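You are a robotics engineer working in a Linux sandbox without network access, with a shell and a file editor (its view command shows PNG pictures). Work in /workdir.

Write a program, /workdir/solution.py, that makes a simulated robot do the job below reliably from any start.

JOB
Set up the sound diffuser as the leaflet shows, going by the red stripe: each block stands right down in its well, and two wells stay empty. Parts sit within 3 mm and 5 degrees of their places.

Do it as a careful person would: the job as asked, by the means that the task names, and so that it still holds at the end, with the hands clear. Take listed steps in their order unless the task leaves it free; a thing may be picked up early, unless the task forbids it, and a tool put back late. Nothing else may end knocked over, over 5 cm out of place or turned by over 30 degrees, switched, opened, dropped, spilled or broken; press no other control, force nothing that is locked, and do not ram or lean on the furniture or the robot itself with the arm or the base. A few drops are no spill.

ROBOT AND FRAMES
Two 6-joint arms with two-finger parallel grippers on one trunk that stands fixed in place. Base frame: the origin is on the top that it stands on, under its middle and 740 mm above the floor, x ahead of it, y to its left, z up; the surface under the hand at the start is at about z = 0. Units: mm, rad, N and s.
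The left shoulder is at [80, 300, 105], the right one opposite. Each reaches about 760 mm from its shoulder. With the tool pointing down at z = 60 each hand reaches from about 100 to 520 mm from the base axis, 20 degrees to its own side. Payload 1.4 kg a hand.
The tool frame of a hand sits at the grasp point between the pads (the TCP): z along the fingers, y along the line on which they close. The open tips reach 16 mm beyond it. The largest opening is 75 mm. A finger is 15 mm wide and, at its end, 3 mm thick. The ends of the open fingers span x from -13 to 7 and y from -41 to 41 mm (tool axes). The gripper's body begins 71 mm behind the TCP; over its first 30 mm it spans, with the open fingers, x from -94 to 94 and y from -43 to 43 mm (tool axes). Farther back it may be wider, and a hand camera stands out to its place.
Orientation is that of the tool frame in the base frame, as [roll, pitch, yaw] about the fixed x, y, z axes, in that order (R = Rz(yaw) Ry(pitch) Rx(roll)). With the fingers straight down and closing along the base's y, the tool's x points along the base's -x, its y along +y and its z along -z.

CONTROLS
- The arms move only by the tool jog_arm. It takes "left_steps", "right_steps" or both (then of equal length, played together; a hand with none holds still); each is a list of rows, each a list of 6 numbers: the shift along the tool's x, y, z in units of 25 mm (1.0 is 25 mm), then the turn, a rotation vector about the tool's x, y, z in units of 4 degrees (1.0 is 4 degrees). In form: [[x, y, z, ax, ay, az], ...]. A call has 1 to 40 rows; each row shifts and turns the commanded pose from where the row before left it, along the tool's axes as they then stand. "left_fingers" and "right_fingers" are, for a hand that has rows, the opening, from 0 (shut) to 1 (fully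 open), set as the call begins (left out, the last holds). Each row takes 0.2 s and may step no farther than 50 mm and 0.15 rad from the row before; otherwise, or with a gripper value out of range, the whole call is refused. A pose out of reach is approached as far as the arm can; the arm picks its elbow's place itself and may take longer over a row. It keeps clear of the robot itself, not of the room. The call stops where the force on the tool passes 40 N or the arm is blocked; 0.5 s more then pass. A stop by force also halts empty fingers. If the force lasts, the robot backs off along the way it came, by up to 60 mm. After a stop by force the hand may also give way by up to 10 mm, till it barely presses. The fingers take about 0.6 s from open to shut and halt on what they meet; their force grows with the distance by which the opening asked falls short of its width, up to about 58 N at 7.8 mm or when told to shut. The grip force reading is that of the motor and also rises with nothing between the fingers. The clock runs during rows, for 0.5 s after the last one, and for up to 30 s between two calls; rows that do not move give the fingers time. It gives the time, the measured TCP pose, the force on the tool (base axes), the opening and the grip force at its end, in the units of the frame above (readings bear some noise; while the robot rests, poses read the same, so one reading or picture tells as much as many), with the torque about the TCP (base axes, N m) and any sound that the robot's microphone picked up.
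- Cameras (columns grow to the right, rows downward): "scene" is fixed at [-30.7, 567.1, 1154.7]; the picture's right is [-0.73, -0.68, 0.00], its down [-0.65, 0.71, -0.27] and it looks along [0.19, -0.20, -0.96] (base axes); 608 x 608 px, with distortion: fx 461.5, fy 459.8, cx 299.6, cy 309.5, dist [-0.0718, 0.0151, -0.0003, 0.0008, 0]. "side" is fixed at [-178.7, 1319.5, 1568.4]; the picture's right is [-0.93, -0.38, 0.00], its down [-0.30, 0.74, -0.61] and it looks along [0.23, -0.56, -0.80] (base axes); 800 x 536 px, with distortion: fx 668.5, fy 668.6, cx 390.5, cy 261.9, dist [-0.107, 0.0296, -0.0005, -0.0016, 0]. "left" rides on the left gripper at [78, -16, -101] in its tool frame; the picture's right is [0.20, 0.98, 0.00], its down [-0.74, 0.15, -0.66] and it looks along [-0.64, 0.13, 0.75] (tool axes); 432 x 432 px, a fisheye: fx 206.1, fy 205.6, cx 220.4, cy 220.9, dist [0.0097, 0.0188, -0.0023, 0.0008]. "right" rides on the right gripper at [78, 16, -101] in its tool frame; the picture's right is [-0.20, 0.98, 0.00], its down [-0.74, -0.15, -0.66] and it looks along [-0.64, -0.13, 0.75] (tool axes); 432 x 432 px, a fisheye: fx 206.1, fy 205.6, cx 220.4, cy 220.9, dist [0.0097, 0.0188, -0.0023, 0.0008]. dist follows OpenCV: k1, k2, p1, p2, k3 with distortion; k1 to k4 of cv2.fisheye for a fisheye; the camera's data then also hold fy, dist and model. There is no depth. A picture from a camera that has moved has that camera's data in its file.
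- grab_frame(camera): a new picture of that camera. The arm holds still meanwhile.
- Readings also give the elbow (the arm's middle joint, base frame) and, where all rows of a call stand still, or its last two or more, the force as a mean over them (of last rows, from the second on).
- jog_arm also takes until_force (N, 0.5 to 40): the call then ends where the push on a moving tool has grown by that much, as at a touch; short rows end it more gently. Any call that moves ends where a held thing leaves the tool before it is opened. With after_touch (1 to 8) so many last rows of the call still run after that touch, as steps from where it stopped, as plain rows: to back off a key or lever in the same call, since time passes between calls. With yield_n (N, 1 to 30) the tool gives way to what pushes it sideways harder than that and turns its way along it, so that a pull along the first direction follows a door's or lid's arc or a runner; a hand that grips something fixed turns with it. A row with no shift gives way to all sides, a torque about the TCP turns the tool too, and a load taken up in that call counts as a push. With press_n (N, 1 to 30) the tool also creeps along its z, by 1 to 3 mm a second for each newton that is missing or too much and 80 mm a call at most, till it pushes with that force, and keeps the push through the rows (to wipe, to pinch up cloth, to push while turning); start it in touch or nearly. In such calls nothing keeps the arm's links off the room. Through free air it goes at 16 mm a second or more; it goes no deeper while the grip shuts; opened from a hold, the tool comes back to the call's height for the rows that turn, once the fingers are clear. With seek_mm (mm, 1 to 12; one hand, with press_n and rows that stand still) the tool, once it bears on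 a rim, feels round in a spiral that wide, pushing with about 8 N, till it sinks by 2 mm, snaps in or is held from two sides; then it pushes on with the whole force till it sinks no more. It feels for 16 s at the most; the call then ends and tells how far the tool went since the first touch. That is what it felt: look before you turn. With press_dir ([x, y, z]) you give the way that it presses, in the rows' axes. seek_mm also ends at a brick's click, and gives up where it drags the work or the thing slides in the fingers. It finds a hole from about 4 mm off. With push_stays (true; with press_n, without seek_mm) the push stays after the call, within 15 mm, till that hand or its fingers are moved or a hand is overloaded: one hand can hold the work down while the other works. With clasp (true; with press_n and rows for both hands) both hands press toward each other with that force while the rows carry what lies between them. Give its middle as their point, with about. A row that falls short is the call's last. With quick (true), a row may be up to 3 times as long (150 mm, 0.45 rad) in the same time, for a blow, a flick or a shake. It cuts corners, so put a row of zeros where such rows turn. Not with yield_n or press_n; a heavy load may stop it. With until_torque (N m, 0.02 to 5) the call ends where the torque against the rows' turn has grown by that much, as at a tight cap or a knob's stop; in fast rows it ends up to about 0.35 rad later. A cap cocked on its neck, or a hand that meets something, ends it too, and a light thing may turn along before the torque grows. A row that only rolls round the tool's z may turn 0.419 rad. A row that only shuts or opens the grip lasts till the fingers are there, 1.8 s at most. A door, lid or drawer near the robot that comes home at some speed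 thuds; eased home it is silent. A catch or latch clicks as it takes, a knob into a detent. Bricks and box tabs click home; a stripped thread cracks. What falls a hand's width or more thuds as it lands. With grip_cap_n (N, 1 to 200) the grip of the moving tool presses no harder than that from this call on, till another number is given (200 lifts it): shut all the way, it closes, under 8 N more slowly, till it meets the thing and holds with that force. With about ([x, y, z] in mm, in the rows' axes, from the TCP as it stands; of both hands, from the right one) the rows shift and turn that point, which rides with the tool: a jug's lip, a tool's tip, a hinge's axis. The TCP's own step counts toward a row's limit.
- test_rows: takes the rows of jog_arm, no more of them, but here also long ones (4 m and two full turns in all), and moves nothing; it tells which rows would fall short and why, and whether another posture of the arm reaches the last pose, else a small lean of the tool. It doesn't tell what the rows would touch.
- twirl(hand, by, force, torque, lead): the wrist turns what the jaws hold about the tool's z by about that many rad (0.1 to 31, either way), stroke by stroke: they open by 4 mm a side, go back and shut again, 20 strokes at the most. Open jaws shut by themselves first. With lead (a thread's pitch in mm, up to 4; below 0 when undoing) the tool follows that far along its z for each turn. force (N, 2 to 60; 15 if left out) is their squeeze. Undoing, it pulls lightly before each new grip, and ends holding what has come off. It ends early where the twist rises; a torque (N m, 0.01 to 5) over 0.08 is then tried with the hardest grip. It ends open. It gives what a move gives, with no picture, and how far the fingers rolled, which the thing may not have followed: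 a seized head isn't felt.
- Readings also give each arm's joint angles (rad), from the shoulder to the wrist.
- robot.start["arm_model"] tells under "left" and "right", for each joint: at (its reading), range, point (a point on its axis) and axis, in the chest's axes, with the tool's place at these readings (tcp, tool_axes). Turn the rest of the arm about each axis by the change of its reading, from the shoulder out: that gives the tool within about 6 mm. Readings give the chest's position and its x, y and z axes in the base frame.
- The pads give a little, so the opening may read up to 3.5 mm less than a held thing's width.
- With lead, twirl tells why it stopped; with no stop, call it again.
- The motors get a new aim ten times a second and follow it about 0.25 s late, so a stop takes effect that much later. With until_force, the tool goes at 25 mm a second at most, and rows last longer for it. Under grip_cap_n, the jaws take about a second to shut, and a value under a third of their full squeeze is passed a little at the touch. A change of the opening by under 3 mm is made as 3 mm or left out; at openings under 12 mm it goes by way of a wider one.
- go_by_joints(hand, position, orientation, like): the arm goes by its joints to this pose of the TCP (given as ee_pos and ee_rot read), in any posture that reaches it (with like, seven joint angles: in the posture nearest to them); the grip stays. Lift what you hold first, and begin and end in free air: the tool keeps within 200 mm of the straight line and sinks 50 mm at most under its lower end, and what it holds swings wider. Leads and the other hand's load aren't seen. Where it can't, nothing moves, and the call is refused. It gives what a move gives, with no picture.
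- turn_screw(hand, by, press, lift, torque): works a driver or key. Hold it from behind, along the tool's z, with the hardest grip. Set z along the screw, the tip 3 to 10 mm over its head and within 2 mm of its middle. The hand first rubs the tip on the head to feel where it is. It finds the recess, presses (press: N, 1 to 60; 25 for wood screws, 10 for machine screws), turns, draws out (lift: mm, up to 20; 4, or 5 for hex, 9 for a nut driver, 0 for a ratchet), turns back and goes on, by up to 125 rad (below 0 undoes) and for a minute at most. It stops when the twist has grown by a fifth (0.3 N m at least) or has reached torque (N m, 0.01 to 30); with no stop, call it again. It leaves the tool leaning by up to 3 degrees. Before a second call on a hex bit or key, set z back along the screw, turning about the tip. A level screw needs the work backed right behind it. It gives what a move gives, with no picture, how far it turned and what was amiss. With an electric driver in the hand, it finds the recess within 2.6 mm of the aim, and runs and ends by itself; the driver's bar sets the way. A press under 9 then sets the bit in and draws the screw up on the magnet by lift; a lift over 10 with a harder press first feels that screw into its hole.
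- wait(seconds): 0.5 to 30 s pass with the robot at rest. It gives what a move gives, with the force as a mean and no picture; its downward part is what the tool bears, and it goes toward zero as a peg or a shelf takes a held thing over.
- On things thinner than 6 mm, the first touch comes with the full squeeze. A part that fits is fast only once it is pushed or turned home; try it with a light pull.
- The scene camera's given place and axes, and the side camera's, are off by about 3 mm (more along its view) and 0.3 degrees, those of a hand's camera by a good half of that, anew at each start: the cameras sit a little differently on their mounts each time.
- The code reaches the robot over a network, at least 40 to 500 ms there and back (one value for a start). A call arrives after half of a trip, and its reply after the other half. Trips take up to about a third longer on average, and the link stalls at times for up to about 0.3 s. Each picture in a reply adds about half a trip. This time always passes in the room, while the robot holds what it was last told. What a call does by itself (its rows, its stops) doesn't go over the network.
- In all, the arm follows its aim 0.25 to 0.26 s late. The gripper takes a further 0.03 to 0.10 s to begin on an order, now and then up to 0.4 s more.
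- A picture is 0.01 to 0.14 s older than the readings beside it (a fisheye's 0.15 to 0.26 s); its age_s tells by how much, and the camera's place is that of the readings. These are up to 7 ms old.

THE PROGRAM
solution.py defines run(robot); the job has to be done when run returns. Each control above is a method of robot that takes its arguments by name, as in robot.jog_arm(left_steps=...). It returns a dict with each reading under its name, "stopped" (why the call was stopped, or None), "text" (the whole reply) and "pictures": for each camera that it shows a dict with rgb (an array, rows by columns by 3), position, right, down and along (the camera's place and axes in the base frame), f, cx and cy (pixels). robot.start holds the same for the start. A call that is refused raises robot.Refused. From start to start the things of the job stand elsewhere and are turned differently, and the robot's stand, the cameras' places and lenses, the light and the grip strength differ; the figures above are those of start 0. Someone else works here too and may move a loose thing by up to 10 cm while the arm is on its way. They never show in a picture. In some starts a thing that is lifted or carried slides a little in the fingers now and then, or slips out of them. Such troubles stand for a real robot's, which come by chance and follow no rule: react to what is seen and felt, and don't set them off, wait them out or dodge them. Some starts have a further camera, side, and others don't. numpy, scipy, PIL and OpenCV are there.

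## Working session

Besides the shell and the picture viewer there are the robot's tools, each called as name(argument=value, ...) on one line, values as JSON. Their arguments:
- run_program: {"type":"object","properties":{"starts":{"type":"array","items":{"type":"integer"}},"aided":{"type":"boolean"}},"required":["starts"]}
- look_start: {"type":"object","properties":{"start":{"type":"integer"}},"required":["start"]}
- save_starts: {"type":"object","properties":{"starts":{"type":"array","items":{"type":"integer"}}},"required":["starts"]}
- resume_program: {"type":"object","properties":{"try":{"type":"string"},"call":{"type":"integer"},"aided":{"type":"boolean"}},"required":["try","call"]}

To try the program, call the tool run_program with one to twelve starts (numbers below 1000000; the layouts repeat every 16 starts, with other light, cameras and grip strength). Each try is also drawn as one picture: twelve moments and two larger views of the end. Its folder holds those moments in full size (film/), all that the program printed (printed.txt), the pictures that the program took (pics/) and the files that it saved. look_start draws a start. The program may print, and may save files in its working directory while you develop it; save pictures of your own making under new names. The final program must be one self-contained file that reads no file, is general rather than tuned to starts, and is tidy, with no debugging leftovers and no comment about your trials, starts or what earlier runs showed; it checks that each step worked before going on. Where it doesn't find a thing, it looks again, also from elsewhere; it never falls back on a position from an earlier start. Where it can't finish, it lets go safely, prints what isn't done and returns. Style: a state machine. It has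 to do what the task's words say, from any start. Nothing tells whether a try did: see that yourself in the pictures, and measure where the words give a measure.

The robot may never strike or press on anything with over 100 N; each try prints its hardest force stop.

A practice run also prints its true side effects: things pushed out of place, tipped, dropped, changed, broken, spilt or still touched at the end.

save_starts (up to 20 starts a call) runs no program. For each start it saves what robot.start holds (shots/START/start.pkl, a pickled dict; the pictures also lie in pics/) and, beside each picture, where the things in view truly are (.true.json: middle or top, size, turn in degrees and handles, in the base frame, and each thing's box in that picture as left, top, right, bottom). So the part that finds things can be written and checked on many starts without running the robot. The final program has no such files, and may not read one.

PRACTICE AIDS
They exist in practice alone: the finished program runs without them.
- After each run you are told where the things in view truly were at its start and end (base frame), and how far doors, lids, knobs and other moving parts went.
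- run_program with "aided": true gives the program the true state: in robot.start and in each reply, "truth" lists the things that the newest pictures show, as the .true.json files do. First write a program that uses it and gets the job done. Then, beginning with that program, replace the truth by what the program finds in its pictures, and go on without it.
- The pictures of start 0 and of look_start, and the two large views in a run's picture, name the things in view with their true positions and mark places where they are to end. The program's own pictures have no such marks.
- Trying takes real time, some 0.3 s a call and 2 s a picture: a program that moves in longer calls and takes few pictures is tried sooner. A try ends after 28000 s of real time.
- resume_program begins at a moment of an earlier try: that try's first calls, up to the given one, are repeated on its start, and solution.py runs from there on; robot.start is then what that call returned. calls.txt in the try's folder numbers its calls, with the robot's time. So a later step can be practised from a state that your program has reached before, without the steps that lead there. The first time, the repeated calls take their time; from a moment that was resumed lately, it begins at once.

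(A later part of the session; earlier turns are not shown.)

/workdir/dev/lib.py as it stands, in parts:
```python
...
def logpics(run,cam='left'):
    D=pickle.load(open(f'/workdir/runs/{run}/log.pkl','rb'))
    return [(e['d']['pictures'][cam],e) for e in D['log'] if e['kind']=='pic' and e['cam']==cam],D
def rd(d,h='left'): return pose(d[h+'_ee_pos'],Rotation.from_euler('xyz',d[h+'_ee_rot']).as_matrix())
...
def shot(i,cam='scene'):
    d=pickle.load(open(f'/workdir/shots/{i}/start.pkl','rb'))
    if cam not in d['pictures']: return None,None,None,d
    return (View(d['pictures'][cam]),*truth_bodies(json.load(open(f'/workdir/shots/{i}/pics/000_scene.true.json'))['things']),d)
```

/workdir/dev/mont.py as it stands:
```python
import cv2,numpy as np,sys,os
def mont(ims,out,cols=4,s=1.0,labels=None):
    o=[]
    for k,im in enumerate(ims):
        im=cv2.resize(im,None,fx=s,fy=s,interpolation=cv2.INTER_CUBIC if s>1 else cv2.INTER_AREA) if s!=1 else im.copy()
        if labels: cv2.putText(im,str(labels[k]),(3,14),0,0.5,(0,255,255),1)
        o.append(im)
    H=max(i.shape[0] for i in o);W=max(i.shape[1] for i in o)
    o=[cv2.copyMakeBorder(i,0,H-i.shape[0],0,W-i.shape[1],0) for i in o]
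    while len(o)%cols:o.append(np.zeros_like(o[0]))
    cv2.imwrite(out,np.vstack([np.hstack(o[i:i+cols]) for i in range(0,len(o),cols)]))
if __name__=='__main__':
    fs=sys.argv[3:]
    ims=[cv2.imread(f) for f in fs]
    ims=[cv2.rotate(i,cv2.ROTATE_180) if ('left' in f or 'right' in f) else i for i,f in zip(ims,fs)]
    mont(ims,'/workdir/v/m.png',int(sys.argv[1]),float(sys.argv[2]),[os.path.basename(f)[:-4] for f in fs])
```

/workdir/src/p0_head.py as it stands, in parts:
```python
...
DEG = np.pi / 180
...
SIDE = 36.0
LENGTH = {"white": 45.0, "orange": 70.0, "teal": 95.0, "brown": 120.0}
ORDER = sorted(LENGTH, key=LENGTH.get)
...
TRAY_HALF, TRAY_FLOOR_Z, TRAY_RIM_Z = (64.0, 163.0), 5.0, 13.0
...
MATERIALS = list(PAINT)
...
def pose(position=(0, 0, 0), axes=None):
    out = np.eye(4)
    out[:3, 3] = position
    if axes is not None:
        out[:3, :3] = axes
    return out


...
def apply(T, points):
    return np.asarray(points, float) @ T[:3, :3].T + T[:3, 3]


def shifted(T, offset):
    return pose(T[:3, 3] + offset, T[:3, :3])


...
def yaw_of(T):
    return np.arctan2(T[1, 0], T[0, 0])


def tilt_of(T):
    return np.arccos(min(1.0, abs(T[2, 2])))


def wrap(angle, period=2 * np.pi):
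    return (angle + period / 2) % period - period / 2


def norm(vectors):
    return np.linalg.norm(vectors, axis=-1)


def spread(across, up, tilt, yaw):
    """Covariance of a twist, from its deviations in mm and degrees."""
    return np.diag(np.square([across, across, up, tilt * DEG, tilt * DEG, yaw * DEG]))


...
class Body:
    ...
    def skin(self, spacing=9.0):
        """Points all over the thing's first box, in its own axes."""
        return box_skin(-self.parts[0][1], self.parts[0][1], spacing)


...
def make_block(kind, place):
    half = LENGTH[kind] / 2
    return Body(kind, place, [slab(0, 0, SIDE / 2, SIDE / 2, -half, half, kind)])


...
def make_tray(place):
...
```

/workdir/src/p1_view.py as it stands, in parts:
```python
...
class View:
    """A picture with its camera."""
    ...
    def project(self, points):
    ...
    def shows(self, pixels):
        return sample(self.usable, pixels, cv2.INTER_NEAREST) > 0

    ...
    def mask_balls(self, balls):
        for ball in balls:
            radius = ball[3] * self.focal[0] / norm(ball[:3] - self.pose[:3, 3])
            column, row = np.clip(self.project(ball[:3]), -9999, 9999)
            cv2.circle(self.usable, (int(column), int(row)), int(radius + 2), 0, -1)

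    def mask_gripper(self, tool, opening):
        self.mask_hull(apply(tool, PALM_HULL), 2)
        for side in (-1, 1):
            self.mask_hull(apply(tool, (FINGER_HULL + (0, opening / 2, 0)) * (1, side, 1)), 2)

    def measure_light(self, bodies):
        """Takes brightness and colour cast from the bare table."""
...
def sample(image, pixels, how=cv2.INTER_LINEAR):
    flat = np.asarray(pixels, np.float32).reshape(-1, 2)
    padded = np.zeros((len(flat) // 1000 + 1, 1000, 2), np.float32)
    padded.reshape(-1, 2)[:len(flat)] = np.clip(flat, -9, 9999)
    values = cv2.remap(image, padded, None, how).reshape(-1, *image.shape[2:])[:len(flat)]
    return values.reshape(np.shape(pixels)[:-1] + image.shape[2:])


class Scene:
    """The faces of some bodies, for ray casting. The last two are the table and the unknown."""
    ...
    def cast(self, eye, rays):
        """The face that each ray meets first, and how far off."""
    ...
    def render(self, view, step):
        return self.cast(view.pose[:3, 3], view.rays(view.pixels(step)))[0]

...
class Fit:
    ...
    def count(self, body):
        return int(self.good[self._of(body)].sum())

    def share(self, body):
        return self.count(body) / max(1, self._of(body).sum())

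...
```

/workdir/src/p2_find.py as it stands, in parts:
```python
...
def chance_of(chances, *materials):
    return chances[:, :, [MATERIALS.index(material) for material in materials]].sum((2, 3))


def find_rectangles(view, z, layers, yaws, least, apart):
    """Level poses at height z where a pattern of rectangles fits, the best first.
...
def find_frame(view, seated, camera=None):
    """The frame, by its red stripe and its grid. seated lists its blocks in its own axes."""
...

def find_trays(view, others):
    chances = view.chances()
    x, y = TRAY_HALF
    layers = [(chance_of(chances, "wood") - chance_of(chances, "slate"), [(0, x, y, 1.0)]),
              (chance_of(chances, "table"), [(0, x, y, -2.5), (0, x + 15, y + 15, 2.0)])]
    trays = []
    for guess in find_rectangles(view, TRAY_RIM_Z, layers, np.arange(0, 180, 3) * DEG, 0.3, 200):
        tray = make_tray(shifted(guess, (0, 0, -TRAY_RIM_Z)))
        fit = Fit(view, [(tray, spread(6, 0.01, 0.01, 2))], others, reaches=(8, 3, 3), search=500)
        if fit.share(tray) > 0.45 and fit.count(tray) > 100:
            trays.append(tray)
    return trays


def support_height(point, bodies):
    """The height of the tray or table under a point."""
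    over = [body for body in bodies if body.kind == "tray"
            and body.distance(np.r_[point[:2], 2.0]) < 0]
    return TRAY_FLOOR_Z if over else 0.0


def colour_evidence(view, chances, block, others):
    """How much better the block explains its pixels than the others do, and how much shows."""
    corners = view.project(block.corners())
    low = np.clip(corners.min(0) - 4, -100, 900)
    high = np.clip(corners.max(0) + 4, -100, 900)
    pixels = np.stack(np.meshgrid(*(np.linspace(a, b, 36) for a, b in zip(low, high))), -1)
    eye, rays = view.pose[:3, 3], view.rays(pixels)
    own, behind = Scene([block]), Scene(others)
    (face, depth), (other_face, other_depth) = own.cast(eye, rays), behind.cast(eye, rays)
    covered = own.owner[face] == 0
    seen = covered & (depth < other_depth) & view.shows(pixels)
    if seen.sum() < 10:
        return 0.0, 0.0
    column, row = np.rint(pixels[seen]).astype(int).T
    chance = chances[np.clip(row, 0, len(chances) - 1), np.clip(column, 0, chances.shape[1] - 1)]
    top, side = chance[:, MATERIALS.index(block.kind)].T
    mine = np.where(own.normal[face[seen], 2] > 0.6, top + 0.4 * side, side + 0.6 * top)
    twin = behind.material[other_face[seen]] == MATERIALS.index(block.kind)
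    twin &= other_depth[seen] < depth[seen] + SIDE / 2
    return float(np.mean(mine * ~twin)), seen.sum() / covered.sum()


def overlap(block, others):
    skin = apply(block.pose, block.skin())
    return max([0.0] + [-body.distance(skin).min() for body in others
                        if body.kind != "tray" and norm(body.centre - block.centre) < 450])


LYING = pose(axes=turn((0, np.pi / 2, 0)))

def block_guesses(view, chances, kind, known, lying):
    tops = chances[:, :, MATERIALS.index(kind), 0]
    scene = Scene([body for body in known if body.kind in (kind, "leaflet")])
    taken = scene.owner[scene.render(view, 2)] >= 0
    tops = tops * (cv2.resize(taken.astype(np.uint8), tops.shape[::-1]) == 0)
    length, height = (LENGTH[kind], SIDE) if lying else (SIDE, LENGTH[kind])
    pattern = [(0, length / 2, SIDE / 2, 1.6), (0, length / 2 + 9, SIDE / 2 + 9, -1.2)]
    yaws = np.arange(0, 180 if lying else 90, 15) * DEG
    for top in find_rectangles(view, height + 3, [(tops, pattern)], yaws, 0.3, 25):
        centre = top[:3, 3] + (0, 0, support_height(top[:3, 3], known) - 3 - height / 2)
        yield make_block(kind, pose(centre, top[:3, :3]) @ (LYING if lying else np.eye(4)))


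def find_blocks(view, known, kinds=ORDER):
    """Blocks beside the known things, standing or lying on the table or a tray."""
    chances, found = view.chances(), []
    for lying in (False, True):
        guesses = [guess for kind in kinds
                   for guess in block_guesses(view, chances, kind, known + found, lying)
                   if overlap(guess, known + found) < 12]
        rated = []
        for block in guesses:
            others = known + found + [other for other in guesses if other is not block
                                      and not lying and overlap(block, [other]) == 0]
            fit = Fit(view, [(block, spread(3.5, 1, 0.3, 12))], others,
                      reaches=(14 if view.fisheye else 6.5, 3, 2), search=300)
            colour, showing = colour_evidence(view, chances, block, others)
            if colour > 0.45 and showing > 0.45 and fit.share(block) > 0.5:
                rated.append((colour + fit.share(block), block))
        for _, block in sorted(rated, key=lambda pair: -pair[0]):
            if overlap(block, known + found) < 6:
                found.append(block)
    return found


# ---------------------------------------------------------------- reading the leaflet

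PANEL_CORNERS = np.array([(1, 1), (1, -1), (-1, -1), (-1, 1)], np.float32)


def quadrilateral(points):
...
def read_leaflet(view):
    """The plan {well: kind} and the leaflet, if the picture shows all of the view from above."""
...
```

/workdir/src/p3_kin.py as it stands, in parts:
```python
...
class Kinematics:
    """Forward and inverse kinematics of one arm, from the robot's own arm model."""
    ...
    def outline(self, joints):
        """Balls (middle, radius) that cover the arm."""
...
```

View /workdir/v/m.png

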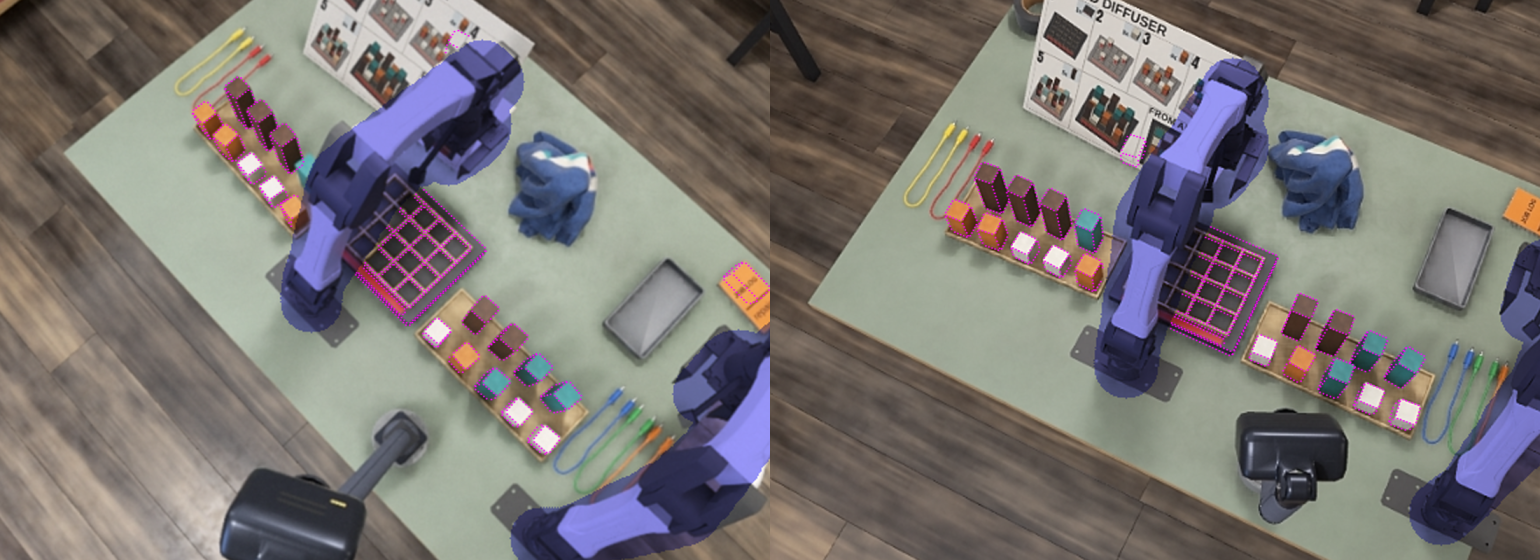

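```bash
cd /workdir; python3 - <<'EOF'
s=open('/workdir/src/p2_find.py').read()
a=s.index('def find_trays');b=s.index('def support_height')
s=s[:a]+'''def find_trays(view, others):
    chances = view.chances()
    x, y = TRAY_HALF
    layers = [(chance_of(chances, "wood") - chance_of(chances, "slate"), [(0, x, y, 1.0)]),
              (chance_of(chances, "table"), [(0, x, y, -2.5), (0, x + 15, y + 15, 2.0)])]
    trays = []
    for guess in find_rectangles(view, TRAY_RIM_Z, layers, np.arange(0, 180, 3) * DEG, 0.3, 200):
        tray = make_tray(shifted(guess, (0, 0, -TRAY_RIM_Z)))
        fit = Fit(view, [(tray, spread(8, 0.01, 0.01, 2))], others, reaches=(12, 3, 3), search=500)
        if fit.share(tray) > 0.4 and fit.count(tray) > 100:
            trays.append(tray)
    return trays


'''+s[b:]
a=s.index('def colour_evidence');b=s.index('def overlap')
s=s[:a]+'''def colour_evidence(view, chances, block, others):
    """How well the block's colour fills its outline and stops there, and how much of it shows."""
    corners = view.project(block.corners())
    border = 0.25 * np.ptp(corners, axis=0)
    low = np.clip(corners.min(0) - border, -100, 900)
    high = np.clip(corners.max(0) + border, -100, 900)
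    pixels = np.stack(np.meshgrid(*(np.linspace(a, b, 44) for a, b in zip(low, high))), -1)
    eye, rays, usable = view.pose[:3, 3], view.rays(pixels), view.shows(pixels)
    own, behind = Scene([block]), Scene(others)
    (face, depth), (other_face, other_depth) = own.cast(eye, rays), behind.cast(eye, rays)
    covered = own.owner[face] == 0
    seen = covered & (depth < other_depth) & usable
    if seen.sum() < 10:
        return 0.0, 0.0
    material = MATERIALS.index(block.kind)
    top, side = np.moveaxis(sample(chances[:, :, material].astype(np.float32), pixels), -1, 0)
    fill = np.where(own.normal[face, 2] > 0.6, top + 0.6 * side, side + 0.7 * top)[seen].mean()
    around = ndimage.binary_dilation(covered, iterations=6) & usable
    around &= ~ndimage.binary_dilation(covered, iterations=2)
    spill = ((top + side) * (behind.material[other_face] != material))[around].sum()
    return float(fill - spill / max(1, around.sum())), seen.sum() / covered.sum()


'''+s[b:]
a=s.index('def block_guesses');b=s.index('# ---------------------------------------------------------------- reading')
s=s[:a]+'''def block_guesses(view, chances, kind, known, lying):
    top, side = np.moveaxis(chances[:, :, MATERIALS.index(kind)], -1, 0)
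    scene = Scene([body for body in known if body.kind in (kind, "leaflet")])
    taken = (scene.owner[scene.render(view, 2)] >= 0).astype(np.uint8)
    tops = (top + 0.25 * side) * (cv2.resize(taken, top.shape[::-1]) == 0)
    length, height = (LENGTH[kind], SIDE) if lying else (SIDE, LENGTH[kind])
    pattern = [(0, length / 2, SIDE / 2, 1.4), (0, length / 2 + 9, SIDE / 2 + 9, -1.0)]
    yaws = np.arange(0, 180 if lying else 90, 15) * DEG
    for face in find_rectangles(view, height + 3, [(tops, pattern)], yaws, 0.25, 25):
        centre = face[:3, 3] + (0, 0, support_height(face[:3, 3], known) - 3 - height / 2)
        yield make_block(kind, pose(centre, face[:3, :3]) @ (LYING if lying else np.eye(4)))


def find_blocks(view, known, wanted, lying=False):
    """Up to wanted[kind] blocks beside the known things, on the table or a tray."""
    chances, found, rated = view.chances(), [], []
    guesses = [guess for kind in wanted if wanted[kind] > 0
               for guess in block_guesses(view, chances, kind, known, lying)
               if overlap(guess, known) < 12]
    likely = []
    for guess in guesses:
        if overlap(guess, likely) < 6 and colour_evidence(view, chances, guess, known)[0] > 0.3:
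            likely.append(guess)
    for block in guesses:
        others = known + [other for other in likely
                          if other is not block and overlap(block, [other]) == 0]
        if colour_evidence(view, chances, block, others)[0] < 0.15:
            continue
        fit = Fit(view, [(block, spread(3.5, 1, 0.3, 12))], others,
                  reaches=(14 if view.fisheye else 6.5, 3, 2), search=300)
        colour, showing = colour_evidence(view, chances, block, others)
        if min(colour, showing, fit.share(block)) > 0.35 and colour + fit.share(block) > 1.1:
            rated.append((colour + fit.share(block), block))
    for merit, block in sorted(rated, key=lambda pair: -pair[0]):
        if (overlap(block, known + found) < 6
                and sum(other.kind == block.kind for other in found) < wanted[block.kind]):
            block.merit = merit
            found.append(block)
    return found


'''+s[b:]
s=s.replace('''    skin = apply(block.pose, block.skin())
    return max(''','''    skin = apply(block.pose, np.vstack([block.skin(), np.zeros(3)]))
    return max(''')
open('/workdir/src/p2_find.py','w').write(s)
EOF
cat > /tmp/a.py <<'EOF'
exec(open('dev/lib.py').read())
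def one(i):
    t0=time.time()
    v,fr,bl,d=shot(i)
    for h in('left','right'):
        K=Kinematics(d,h);v.mask_balls(K.outline(K.at))
    v.measure_light([])
    f=find_frame(v,[]);known=[f] if f else [];W=dict.fromkeys(ORDER,9)
    B=find_blocks(v,known,W)
    tr=find_trays(v,known+B);t1=time.time();B=find_blocks(v,known+tr,W);B+=find_blocks(v,known+tr+B,W);B+=find_blocks(v,known+tr+B,W,True)
    err=[];miss=[];ms=[]
    for b in bl:
        m=[c for c in B if c.kind==b.kind and norm(c.centre-b.centre)<22 and tilt_of(c.pose)<.2]
        if m: err.append(np.r_[(m[0].centre-b.centre)[:2],wrap(yaw_of(m[0].pose)-yaw_of(b.pose),np.pi/2)/DEG]);m[0].ok=1;ms.append(m[0].merit)
        else: miss.append((b.kind,int(b.centre[1]),round(float(colour_evidence(v,v.chances(),b,[])[1]),1)))
    print(i,len(tr),np.std(err,0),round(min(ms),2),miss,[(c.kind,*map(int,c.centre),round(float(c.merit),2)) for c in B if not hasattr(c,'ok')],round(time.time()-t0))
import multiprocessing as mp
mp.Pool(2).map(one,range(0,56,3))
for run in ('004_start10','003_start0','005_start4'):
  P,D=logpics(run)
  for k,(pic,e) in enumerate(P[:16 if run<'005' else 3]):
    v=View(pic);v.mask_gripper(rd(e['last']),e['last']['left_width']);plan,l=read_leaflet(v)
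    if plan: print(run,k,'/'.join(''.join((plan.get((r,c)) or '.')[0] for c in range(5)) for r in range(4)),l.centre,l.pose[:3,2])
EOF
python3 /tmp/a.py
```

```text
9 2 [0.91 0.69 5.48] 1.14 [] [('white', 464, 452, 17, 1.11)] 12
12 2 [2.17 2.09 3.3 ] 1.31 [('white', 88, 1.0), ('brown', 668, 1.0), ('brown', 55, 1.0)] [] 14
15 2 [0.76 0.88 5.1 ] 1.44 [('orange', 433, 0.0), ('teal', 466, 0.0)] [] 11
27 1 [1.19 0.66 2.87] 1.25 [('orange', 432, 1.0)] [] 11
30 2 [0.46 0.65 2.39] 1.36 [] [] 11
33 2 [0.67 0.76 2.56] 1.34 [('brown', -12, 1.0), ('brown', 55, 1.0)] [('white', 423, 450, 22, 1.22)] 14
36 2 [0.57 0.46 1.21] 1.47 [('brown', -12, 1.0)] [] 12
39 1 [0.71 0.95 2.52] 1.46 [] [] 13
42 2 [0.53 0.62 2.2 ] 1.28 [('orange', 432, 1.0), ('brown', -12, 1.0)] [] 13
54 1 [1.18 2.57 1.76] 1.44 [] [] 11
0 2 [1.11 2.29 2.  ] 1.31 [('brown', -12, 1.0), ('brown', 55, 1.0)] [] 13
3 1 [0.88 0.75 1.84] 1.2 [] [('orange', 660, -289, 17, 1.16)] 11
6 2 [1.13 1.82 3.42] 1.19 [('orange', 433, 1.0), ('orange', 634, 1.0), ('brown', -12, 1.0), ('brown', 55, 1.0)] [] 11
18 1 [0.89 0.61 1.42] 1.2 [('orange', 439, 0.2), ('brown', 535, 1.0), ('brown', -10, 1.0)] [] 12
21 1 [2.08 1.38 2.19] 1.11 [('orange', 432, 1.0)] [] 12
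24 1 [1.55 1.74 1.67] 1.24 [] [('white', 460, 469, 18, 1.22)] 13
45 2 [1.08 0.94 1.75] 1.43 [('brown', -12, 1.0), ('brown', 55, 1.0)] [('brown', -122, 682, 18, 1.41), ('brown', -122, 548, 18, 1.39), ('brown', -122, 805, 18, 1.37), ('brown', -122, 373, 18, 1.26), ('white', 455, 434, 17, 1.14)] 14
48 1 [0.96 2.74 2.27] 1.26 [] [] 14
51 2 [0.24 0.92 1.9 ] 1.41 [] [] 12
004_start10 1 .bbob/.bboo/owwbb/owwbb [658.71 397.14 -98.27] [-0.79  0.24  0.57]
004_start10 4 bbbbb/wbbbo/tobbb/b.tt. [548.59 565.55  34.51] [-0.81  0.06  0.58]
004_start10 8 bw.bo/otowb/wb.tw/twbot [475.48 366.99  25.47] [-0.83  0.01  0.56]
004_start10 11 bw.bo/otowb/wb.tw/twbot [490.35 371.11  45.41] [-0.8  -0.01  0.6 ]
004_start10 12 bw.bo/otowb/otbtw/wb.tw [493.61 367.01  37.82] [-0.28 -0.12  0.95]
004_start10 15 bw.bo/otowb/wb.tw/twbot [477.57 344.93  42.24] [-0.83  0.03  0.56]
003_start0 8 bw.bo/otowb/wb.tw/twbot [461.88 367.14  42.34] [-0.81  0.27  0.52]
003_start0 11 bwbbo/wwobo/btobb/w.bt. [568.92 559.56  45.12] [-0.84  0.26  0.47]
005_start4 2 bbbbo/bwobo/btobb/w.bt. [539.33 566.98  51.71] [-0.85 -0.04  0.53]
```

```bash
cd /workdir && ls && wc -l src/*.py dev/*.py && cat src/p0_head.py
```

```text
dev
pics
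runs
shots
solution.py
src
start0
v
  195 src/p0_head.py
  368 src/p1_view.py
  239 src/p2_find.py
   88 src/p3_kin.py
   38 dev/base0.py
   17 dev/cam0.py
   20 dev/e1.py
   10 dev/e2.py
   29 dev/e3.py
   36 dev/lib.py
   16 dev/mont.py
 1056 total
"""Sets up the sound diffuser as its leaflet shows.

The left hand reads the plan from the leaflet, calibrates its own joints on the
frame's grid and then sets the blocks in the leaflet's order, short ones first.
Every grasp and every insertion is guided and checked by fitting box models of
the things to the pictures. The job itself is the state machine at the end.

Units: mm, rad, N. Poses are 4 x 4 matrices in the base frame.
"""
import itertools

import cv2
import numpy as np
from scipy import ndimage
from scipy.optimize import linear_sum_assignment
from scipy.spatial.transform import Rotation

DEG = np.pi / 180

# The kit. The frame's x axis points away from its red stripe, its y axis to the left.
SIDE = 36.0
LENGTH = {"white": 45.0, "orange": 70.0, "teal": 95.0, "brown": 120.0}
ORDER = sorted(LENGTH, key=LENGTH.get)
ROWS, COLS, EMPTY_WELLS = 4, 5, 2
PITCH, WALL = 41.2, 3.7
FLOOR_Z, RIM_Z = 24.0, 39.0
FRAME_HALF = (105.0, 125.0)
STRIPE_X, STRIPE_HALF = -96.0, (6.6, 104.0)
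TRAY_HALF, TRAY_FLOOR_Z, TRAY_RIM_Z = (64.0, 163.0), 5.0, 13.0
PANEL_HALF = (51.0, 61.0)  # the leaflet's view from above, in the frame's axes
SHEET_MIDDLE, SHEET_HALF = (86.0, 128.0), (149.0, 210.0)  # the sheet, from that panel's middle
WORK_AREA = ((-150.0, 700.0), (-450.0, 950.0))

# Each material in neutral light (RGB): facing up, facing sideways, and how much its hue varies.
PAINT = {
    "table": ((150, 157, 138), (105, 110, 93), 0.04),
    "wood": ((186, 164, 118), (100, 80, 50), 0.05),
    "slate": ((84, 83, 82), (48, 49, 49), 0.05),
    "red": ((200, 72, 68), (125, 40, 36), 0.18),
    "white": ((240, 246, 242), (152, 150, 133), 0.045),
    "orange": ((230, 167, 94), (132, 79, 35), 0.08),
    "teal": ((88, 174, 173), (45, 89, 82), 0.14),
    "brown": ((125, 99, 81), (66, 48, 35), 0.055),
}
MATERIALS = list(PAINT)


# ---------------------------------------------------------------- geometry

def turn(vector):
    return Rotation.from_rotvec(vector).as_matrix()


def turn_of(matrix):
    return Rotation.from_matrix(matrix).as_rotvec()


def pose(position=(0, 0, 0), axes=None):
    out = np.eye(4)
    out[:3, 3] = position
    if axes is not None:
        out[:3, :3] = axes
    return out


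def level_pose(x, y, z, yaw):
    return pose((x, y, z), turn((0, 0, yaw)))


def inverse(T):
    return pose(-T[:3, :3].T @ T[:3, 3], T[:3, :3].T)


def apply(T, points):
    return np.asarray(points, float) @ T[:3, :3].T + T[:3, 3]


def shifted(T, offset):
    return pose(T[:3, 3] + offset, T[:3, :3])


def nudged(T, twist):
    """T shifted by twist[:3] and turned about its own origin by twist[3:] (base axes)."""
    return pose(T[:3, 3] + twist[:3], turn(twist[3:]) @ T[:3, :3])


def twist_between(A, B):
    return np.r_[B[:3, 3] - A[:3, 3], turn_of(B[:3, :3] @ A[:3, :3].T)]


def yaw_of(T):
    return np.arctan2(T[1, 0], T[0, 0])


def tilt_of(T):
    return np.arccos(min(1.0, abs(T[2, 2])))


def wrap(angle, period=2 * np.pi):
    return (angle + period / 2) % period - period / 2


def norm(vectors):
    return np.linalg.norm(vectors, axis=-1)


def spread(across, up, tilt, yaw):
    """Covariance of a twist, from its deviations in mm and degrees."""
    return np.diag(np.square([across, across, up, tilt * DEG, tilt * DEG, yaw * DEG]))


CORNERS = np.array(list(itertools.product((-1.0, 1.0), repeat=3)))


class Body:
    """A rigid thing made of boxes, each given as (pose in the thing, half size, material)."""

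    def __init__(self, kind, place, parts):
        self.kind, self.pose, self.parts = kind, place, parts

    @property
    def centre(self):
        return self.pose[:3, 3]

    def at(self, place):
        return Body(self.kind, place, self.parts)

    def boxes(self):
        return [(self.pose @ local, half, material) for local, half, material in self.parts]

    def corners(self):
        return np.vstack([apply(T, CORNERS * half) for T, half, _ in self.boxes()])

    def distance(self, points):
        """How far points lie outside the thing; below zero inside it."""
        nearest = np.inf
        for T, half, _ in self.boxes():
            beyond = np.abs((points - T[:3, 3]) @ T[:3, :3]) - half
            nearest = np.minimum(nearest, norm(np.maximum(beyond, 0))
                                 + np.minimum(beyond.max(-1), 0))
        return nearest

    def skin(self, spacing=9.0):
        """Points all over the thing's first box, in its own axes."""
        return box_skin(-self.parts[0][1], self.parts[0][1], spacing)


def box_skin(low, high, spacing):
    ticks = [np.linspace(a, b, int(np.ceil((b - a) / spacing)) + 1) for a, b in zip(low, high)]
    grid = np.array(list(itertools.product(*ticks)))
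    return grid[((grid == low) | (grid == high)).any(1)]


def slab(x, y, half_x, half_y, low, high, material):
    return pose((x, y, (low + high) / 2)), np.array([half_x, half_y, (high - low) / 2]), material


def make_block(kind, place):
    half = LENGTH[kind] / 2
    return Body(kind, place, [slab(0, 0, SIDE / 2, SIDE / 2, -half, half, kind)])


def make_frame(place):
    parts = [slab(0, 0, *FRAME_HALF, 0, FLOOR_Z, "slate"),
             slab(STRIPE_X, 0, *STRIPE_HALF, FLOOR_Z, FLOOR_Z + 0.4, "red")]
    eaves = RIM_Z - WALL / 2
    walls = [level_pose((i - ROWS / 2) * PITCH, 0, 0, np.pi / 2) for i in range(ROWS + 1)]
    walls += [level_pose(0, (j - COLS / 2) * PITCH, 0, 0) for j in range(COLS + 1)]
    for wall, wells in zip(walls, [COLS] * (ROWS + 1) + [ROWS] * (COLS + 1)):
        half = (wells * PITCH + WALL) / 2
        local, size, _ = slab(0, 0, half, WALL / 2, FLOOR_Z, eaves, "wood")
        ridge = pose((0, 0, eaves), turn((np.pi / 4, 0, 0)))
        parts += [(wall @ local, size, "wood"),
                  (wall @ ridge, np.array([half, WALL / 8 ** 0.5, WALL / 8 ** 0.5]), "wood")]
    return Body("frame", place, parts)


def make_tray(place):
    x, y = TRAY_HALF
    parts = [slab(0, 0, x, y, 0, TRAY_FLOOR_Z, "wood")]
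    for side in (-1, 1):
        parts += [slab(side * (x - 2), 0, 2, y, TRAY_FLOOR_Z, TRAY_RIM_Z, "wood"),
                  slab(0, side * (y - 2), x, 2, TRAY_FLOOR_Z, TRAY_RIM_Z, "wood")]
    return Body("tray", place, parts)


def make_leaflet(panel):
    return Body("leaflet", panel, [slab(*SHEET_MIDDLE, *SHEET_HALF, -4, 0, "white")])


def well_pose(well, z):
    """Pose over a well in the frame. Row 0 lies at the stripe, column 0 at the left."""
    row, col = well
    return pose(((row - (ROWS - 1) / 2) * PITCH, ((COLS - 1) / 2 - col) * PITCH, z))
```

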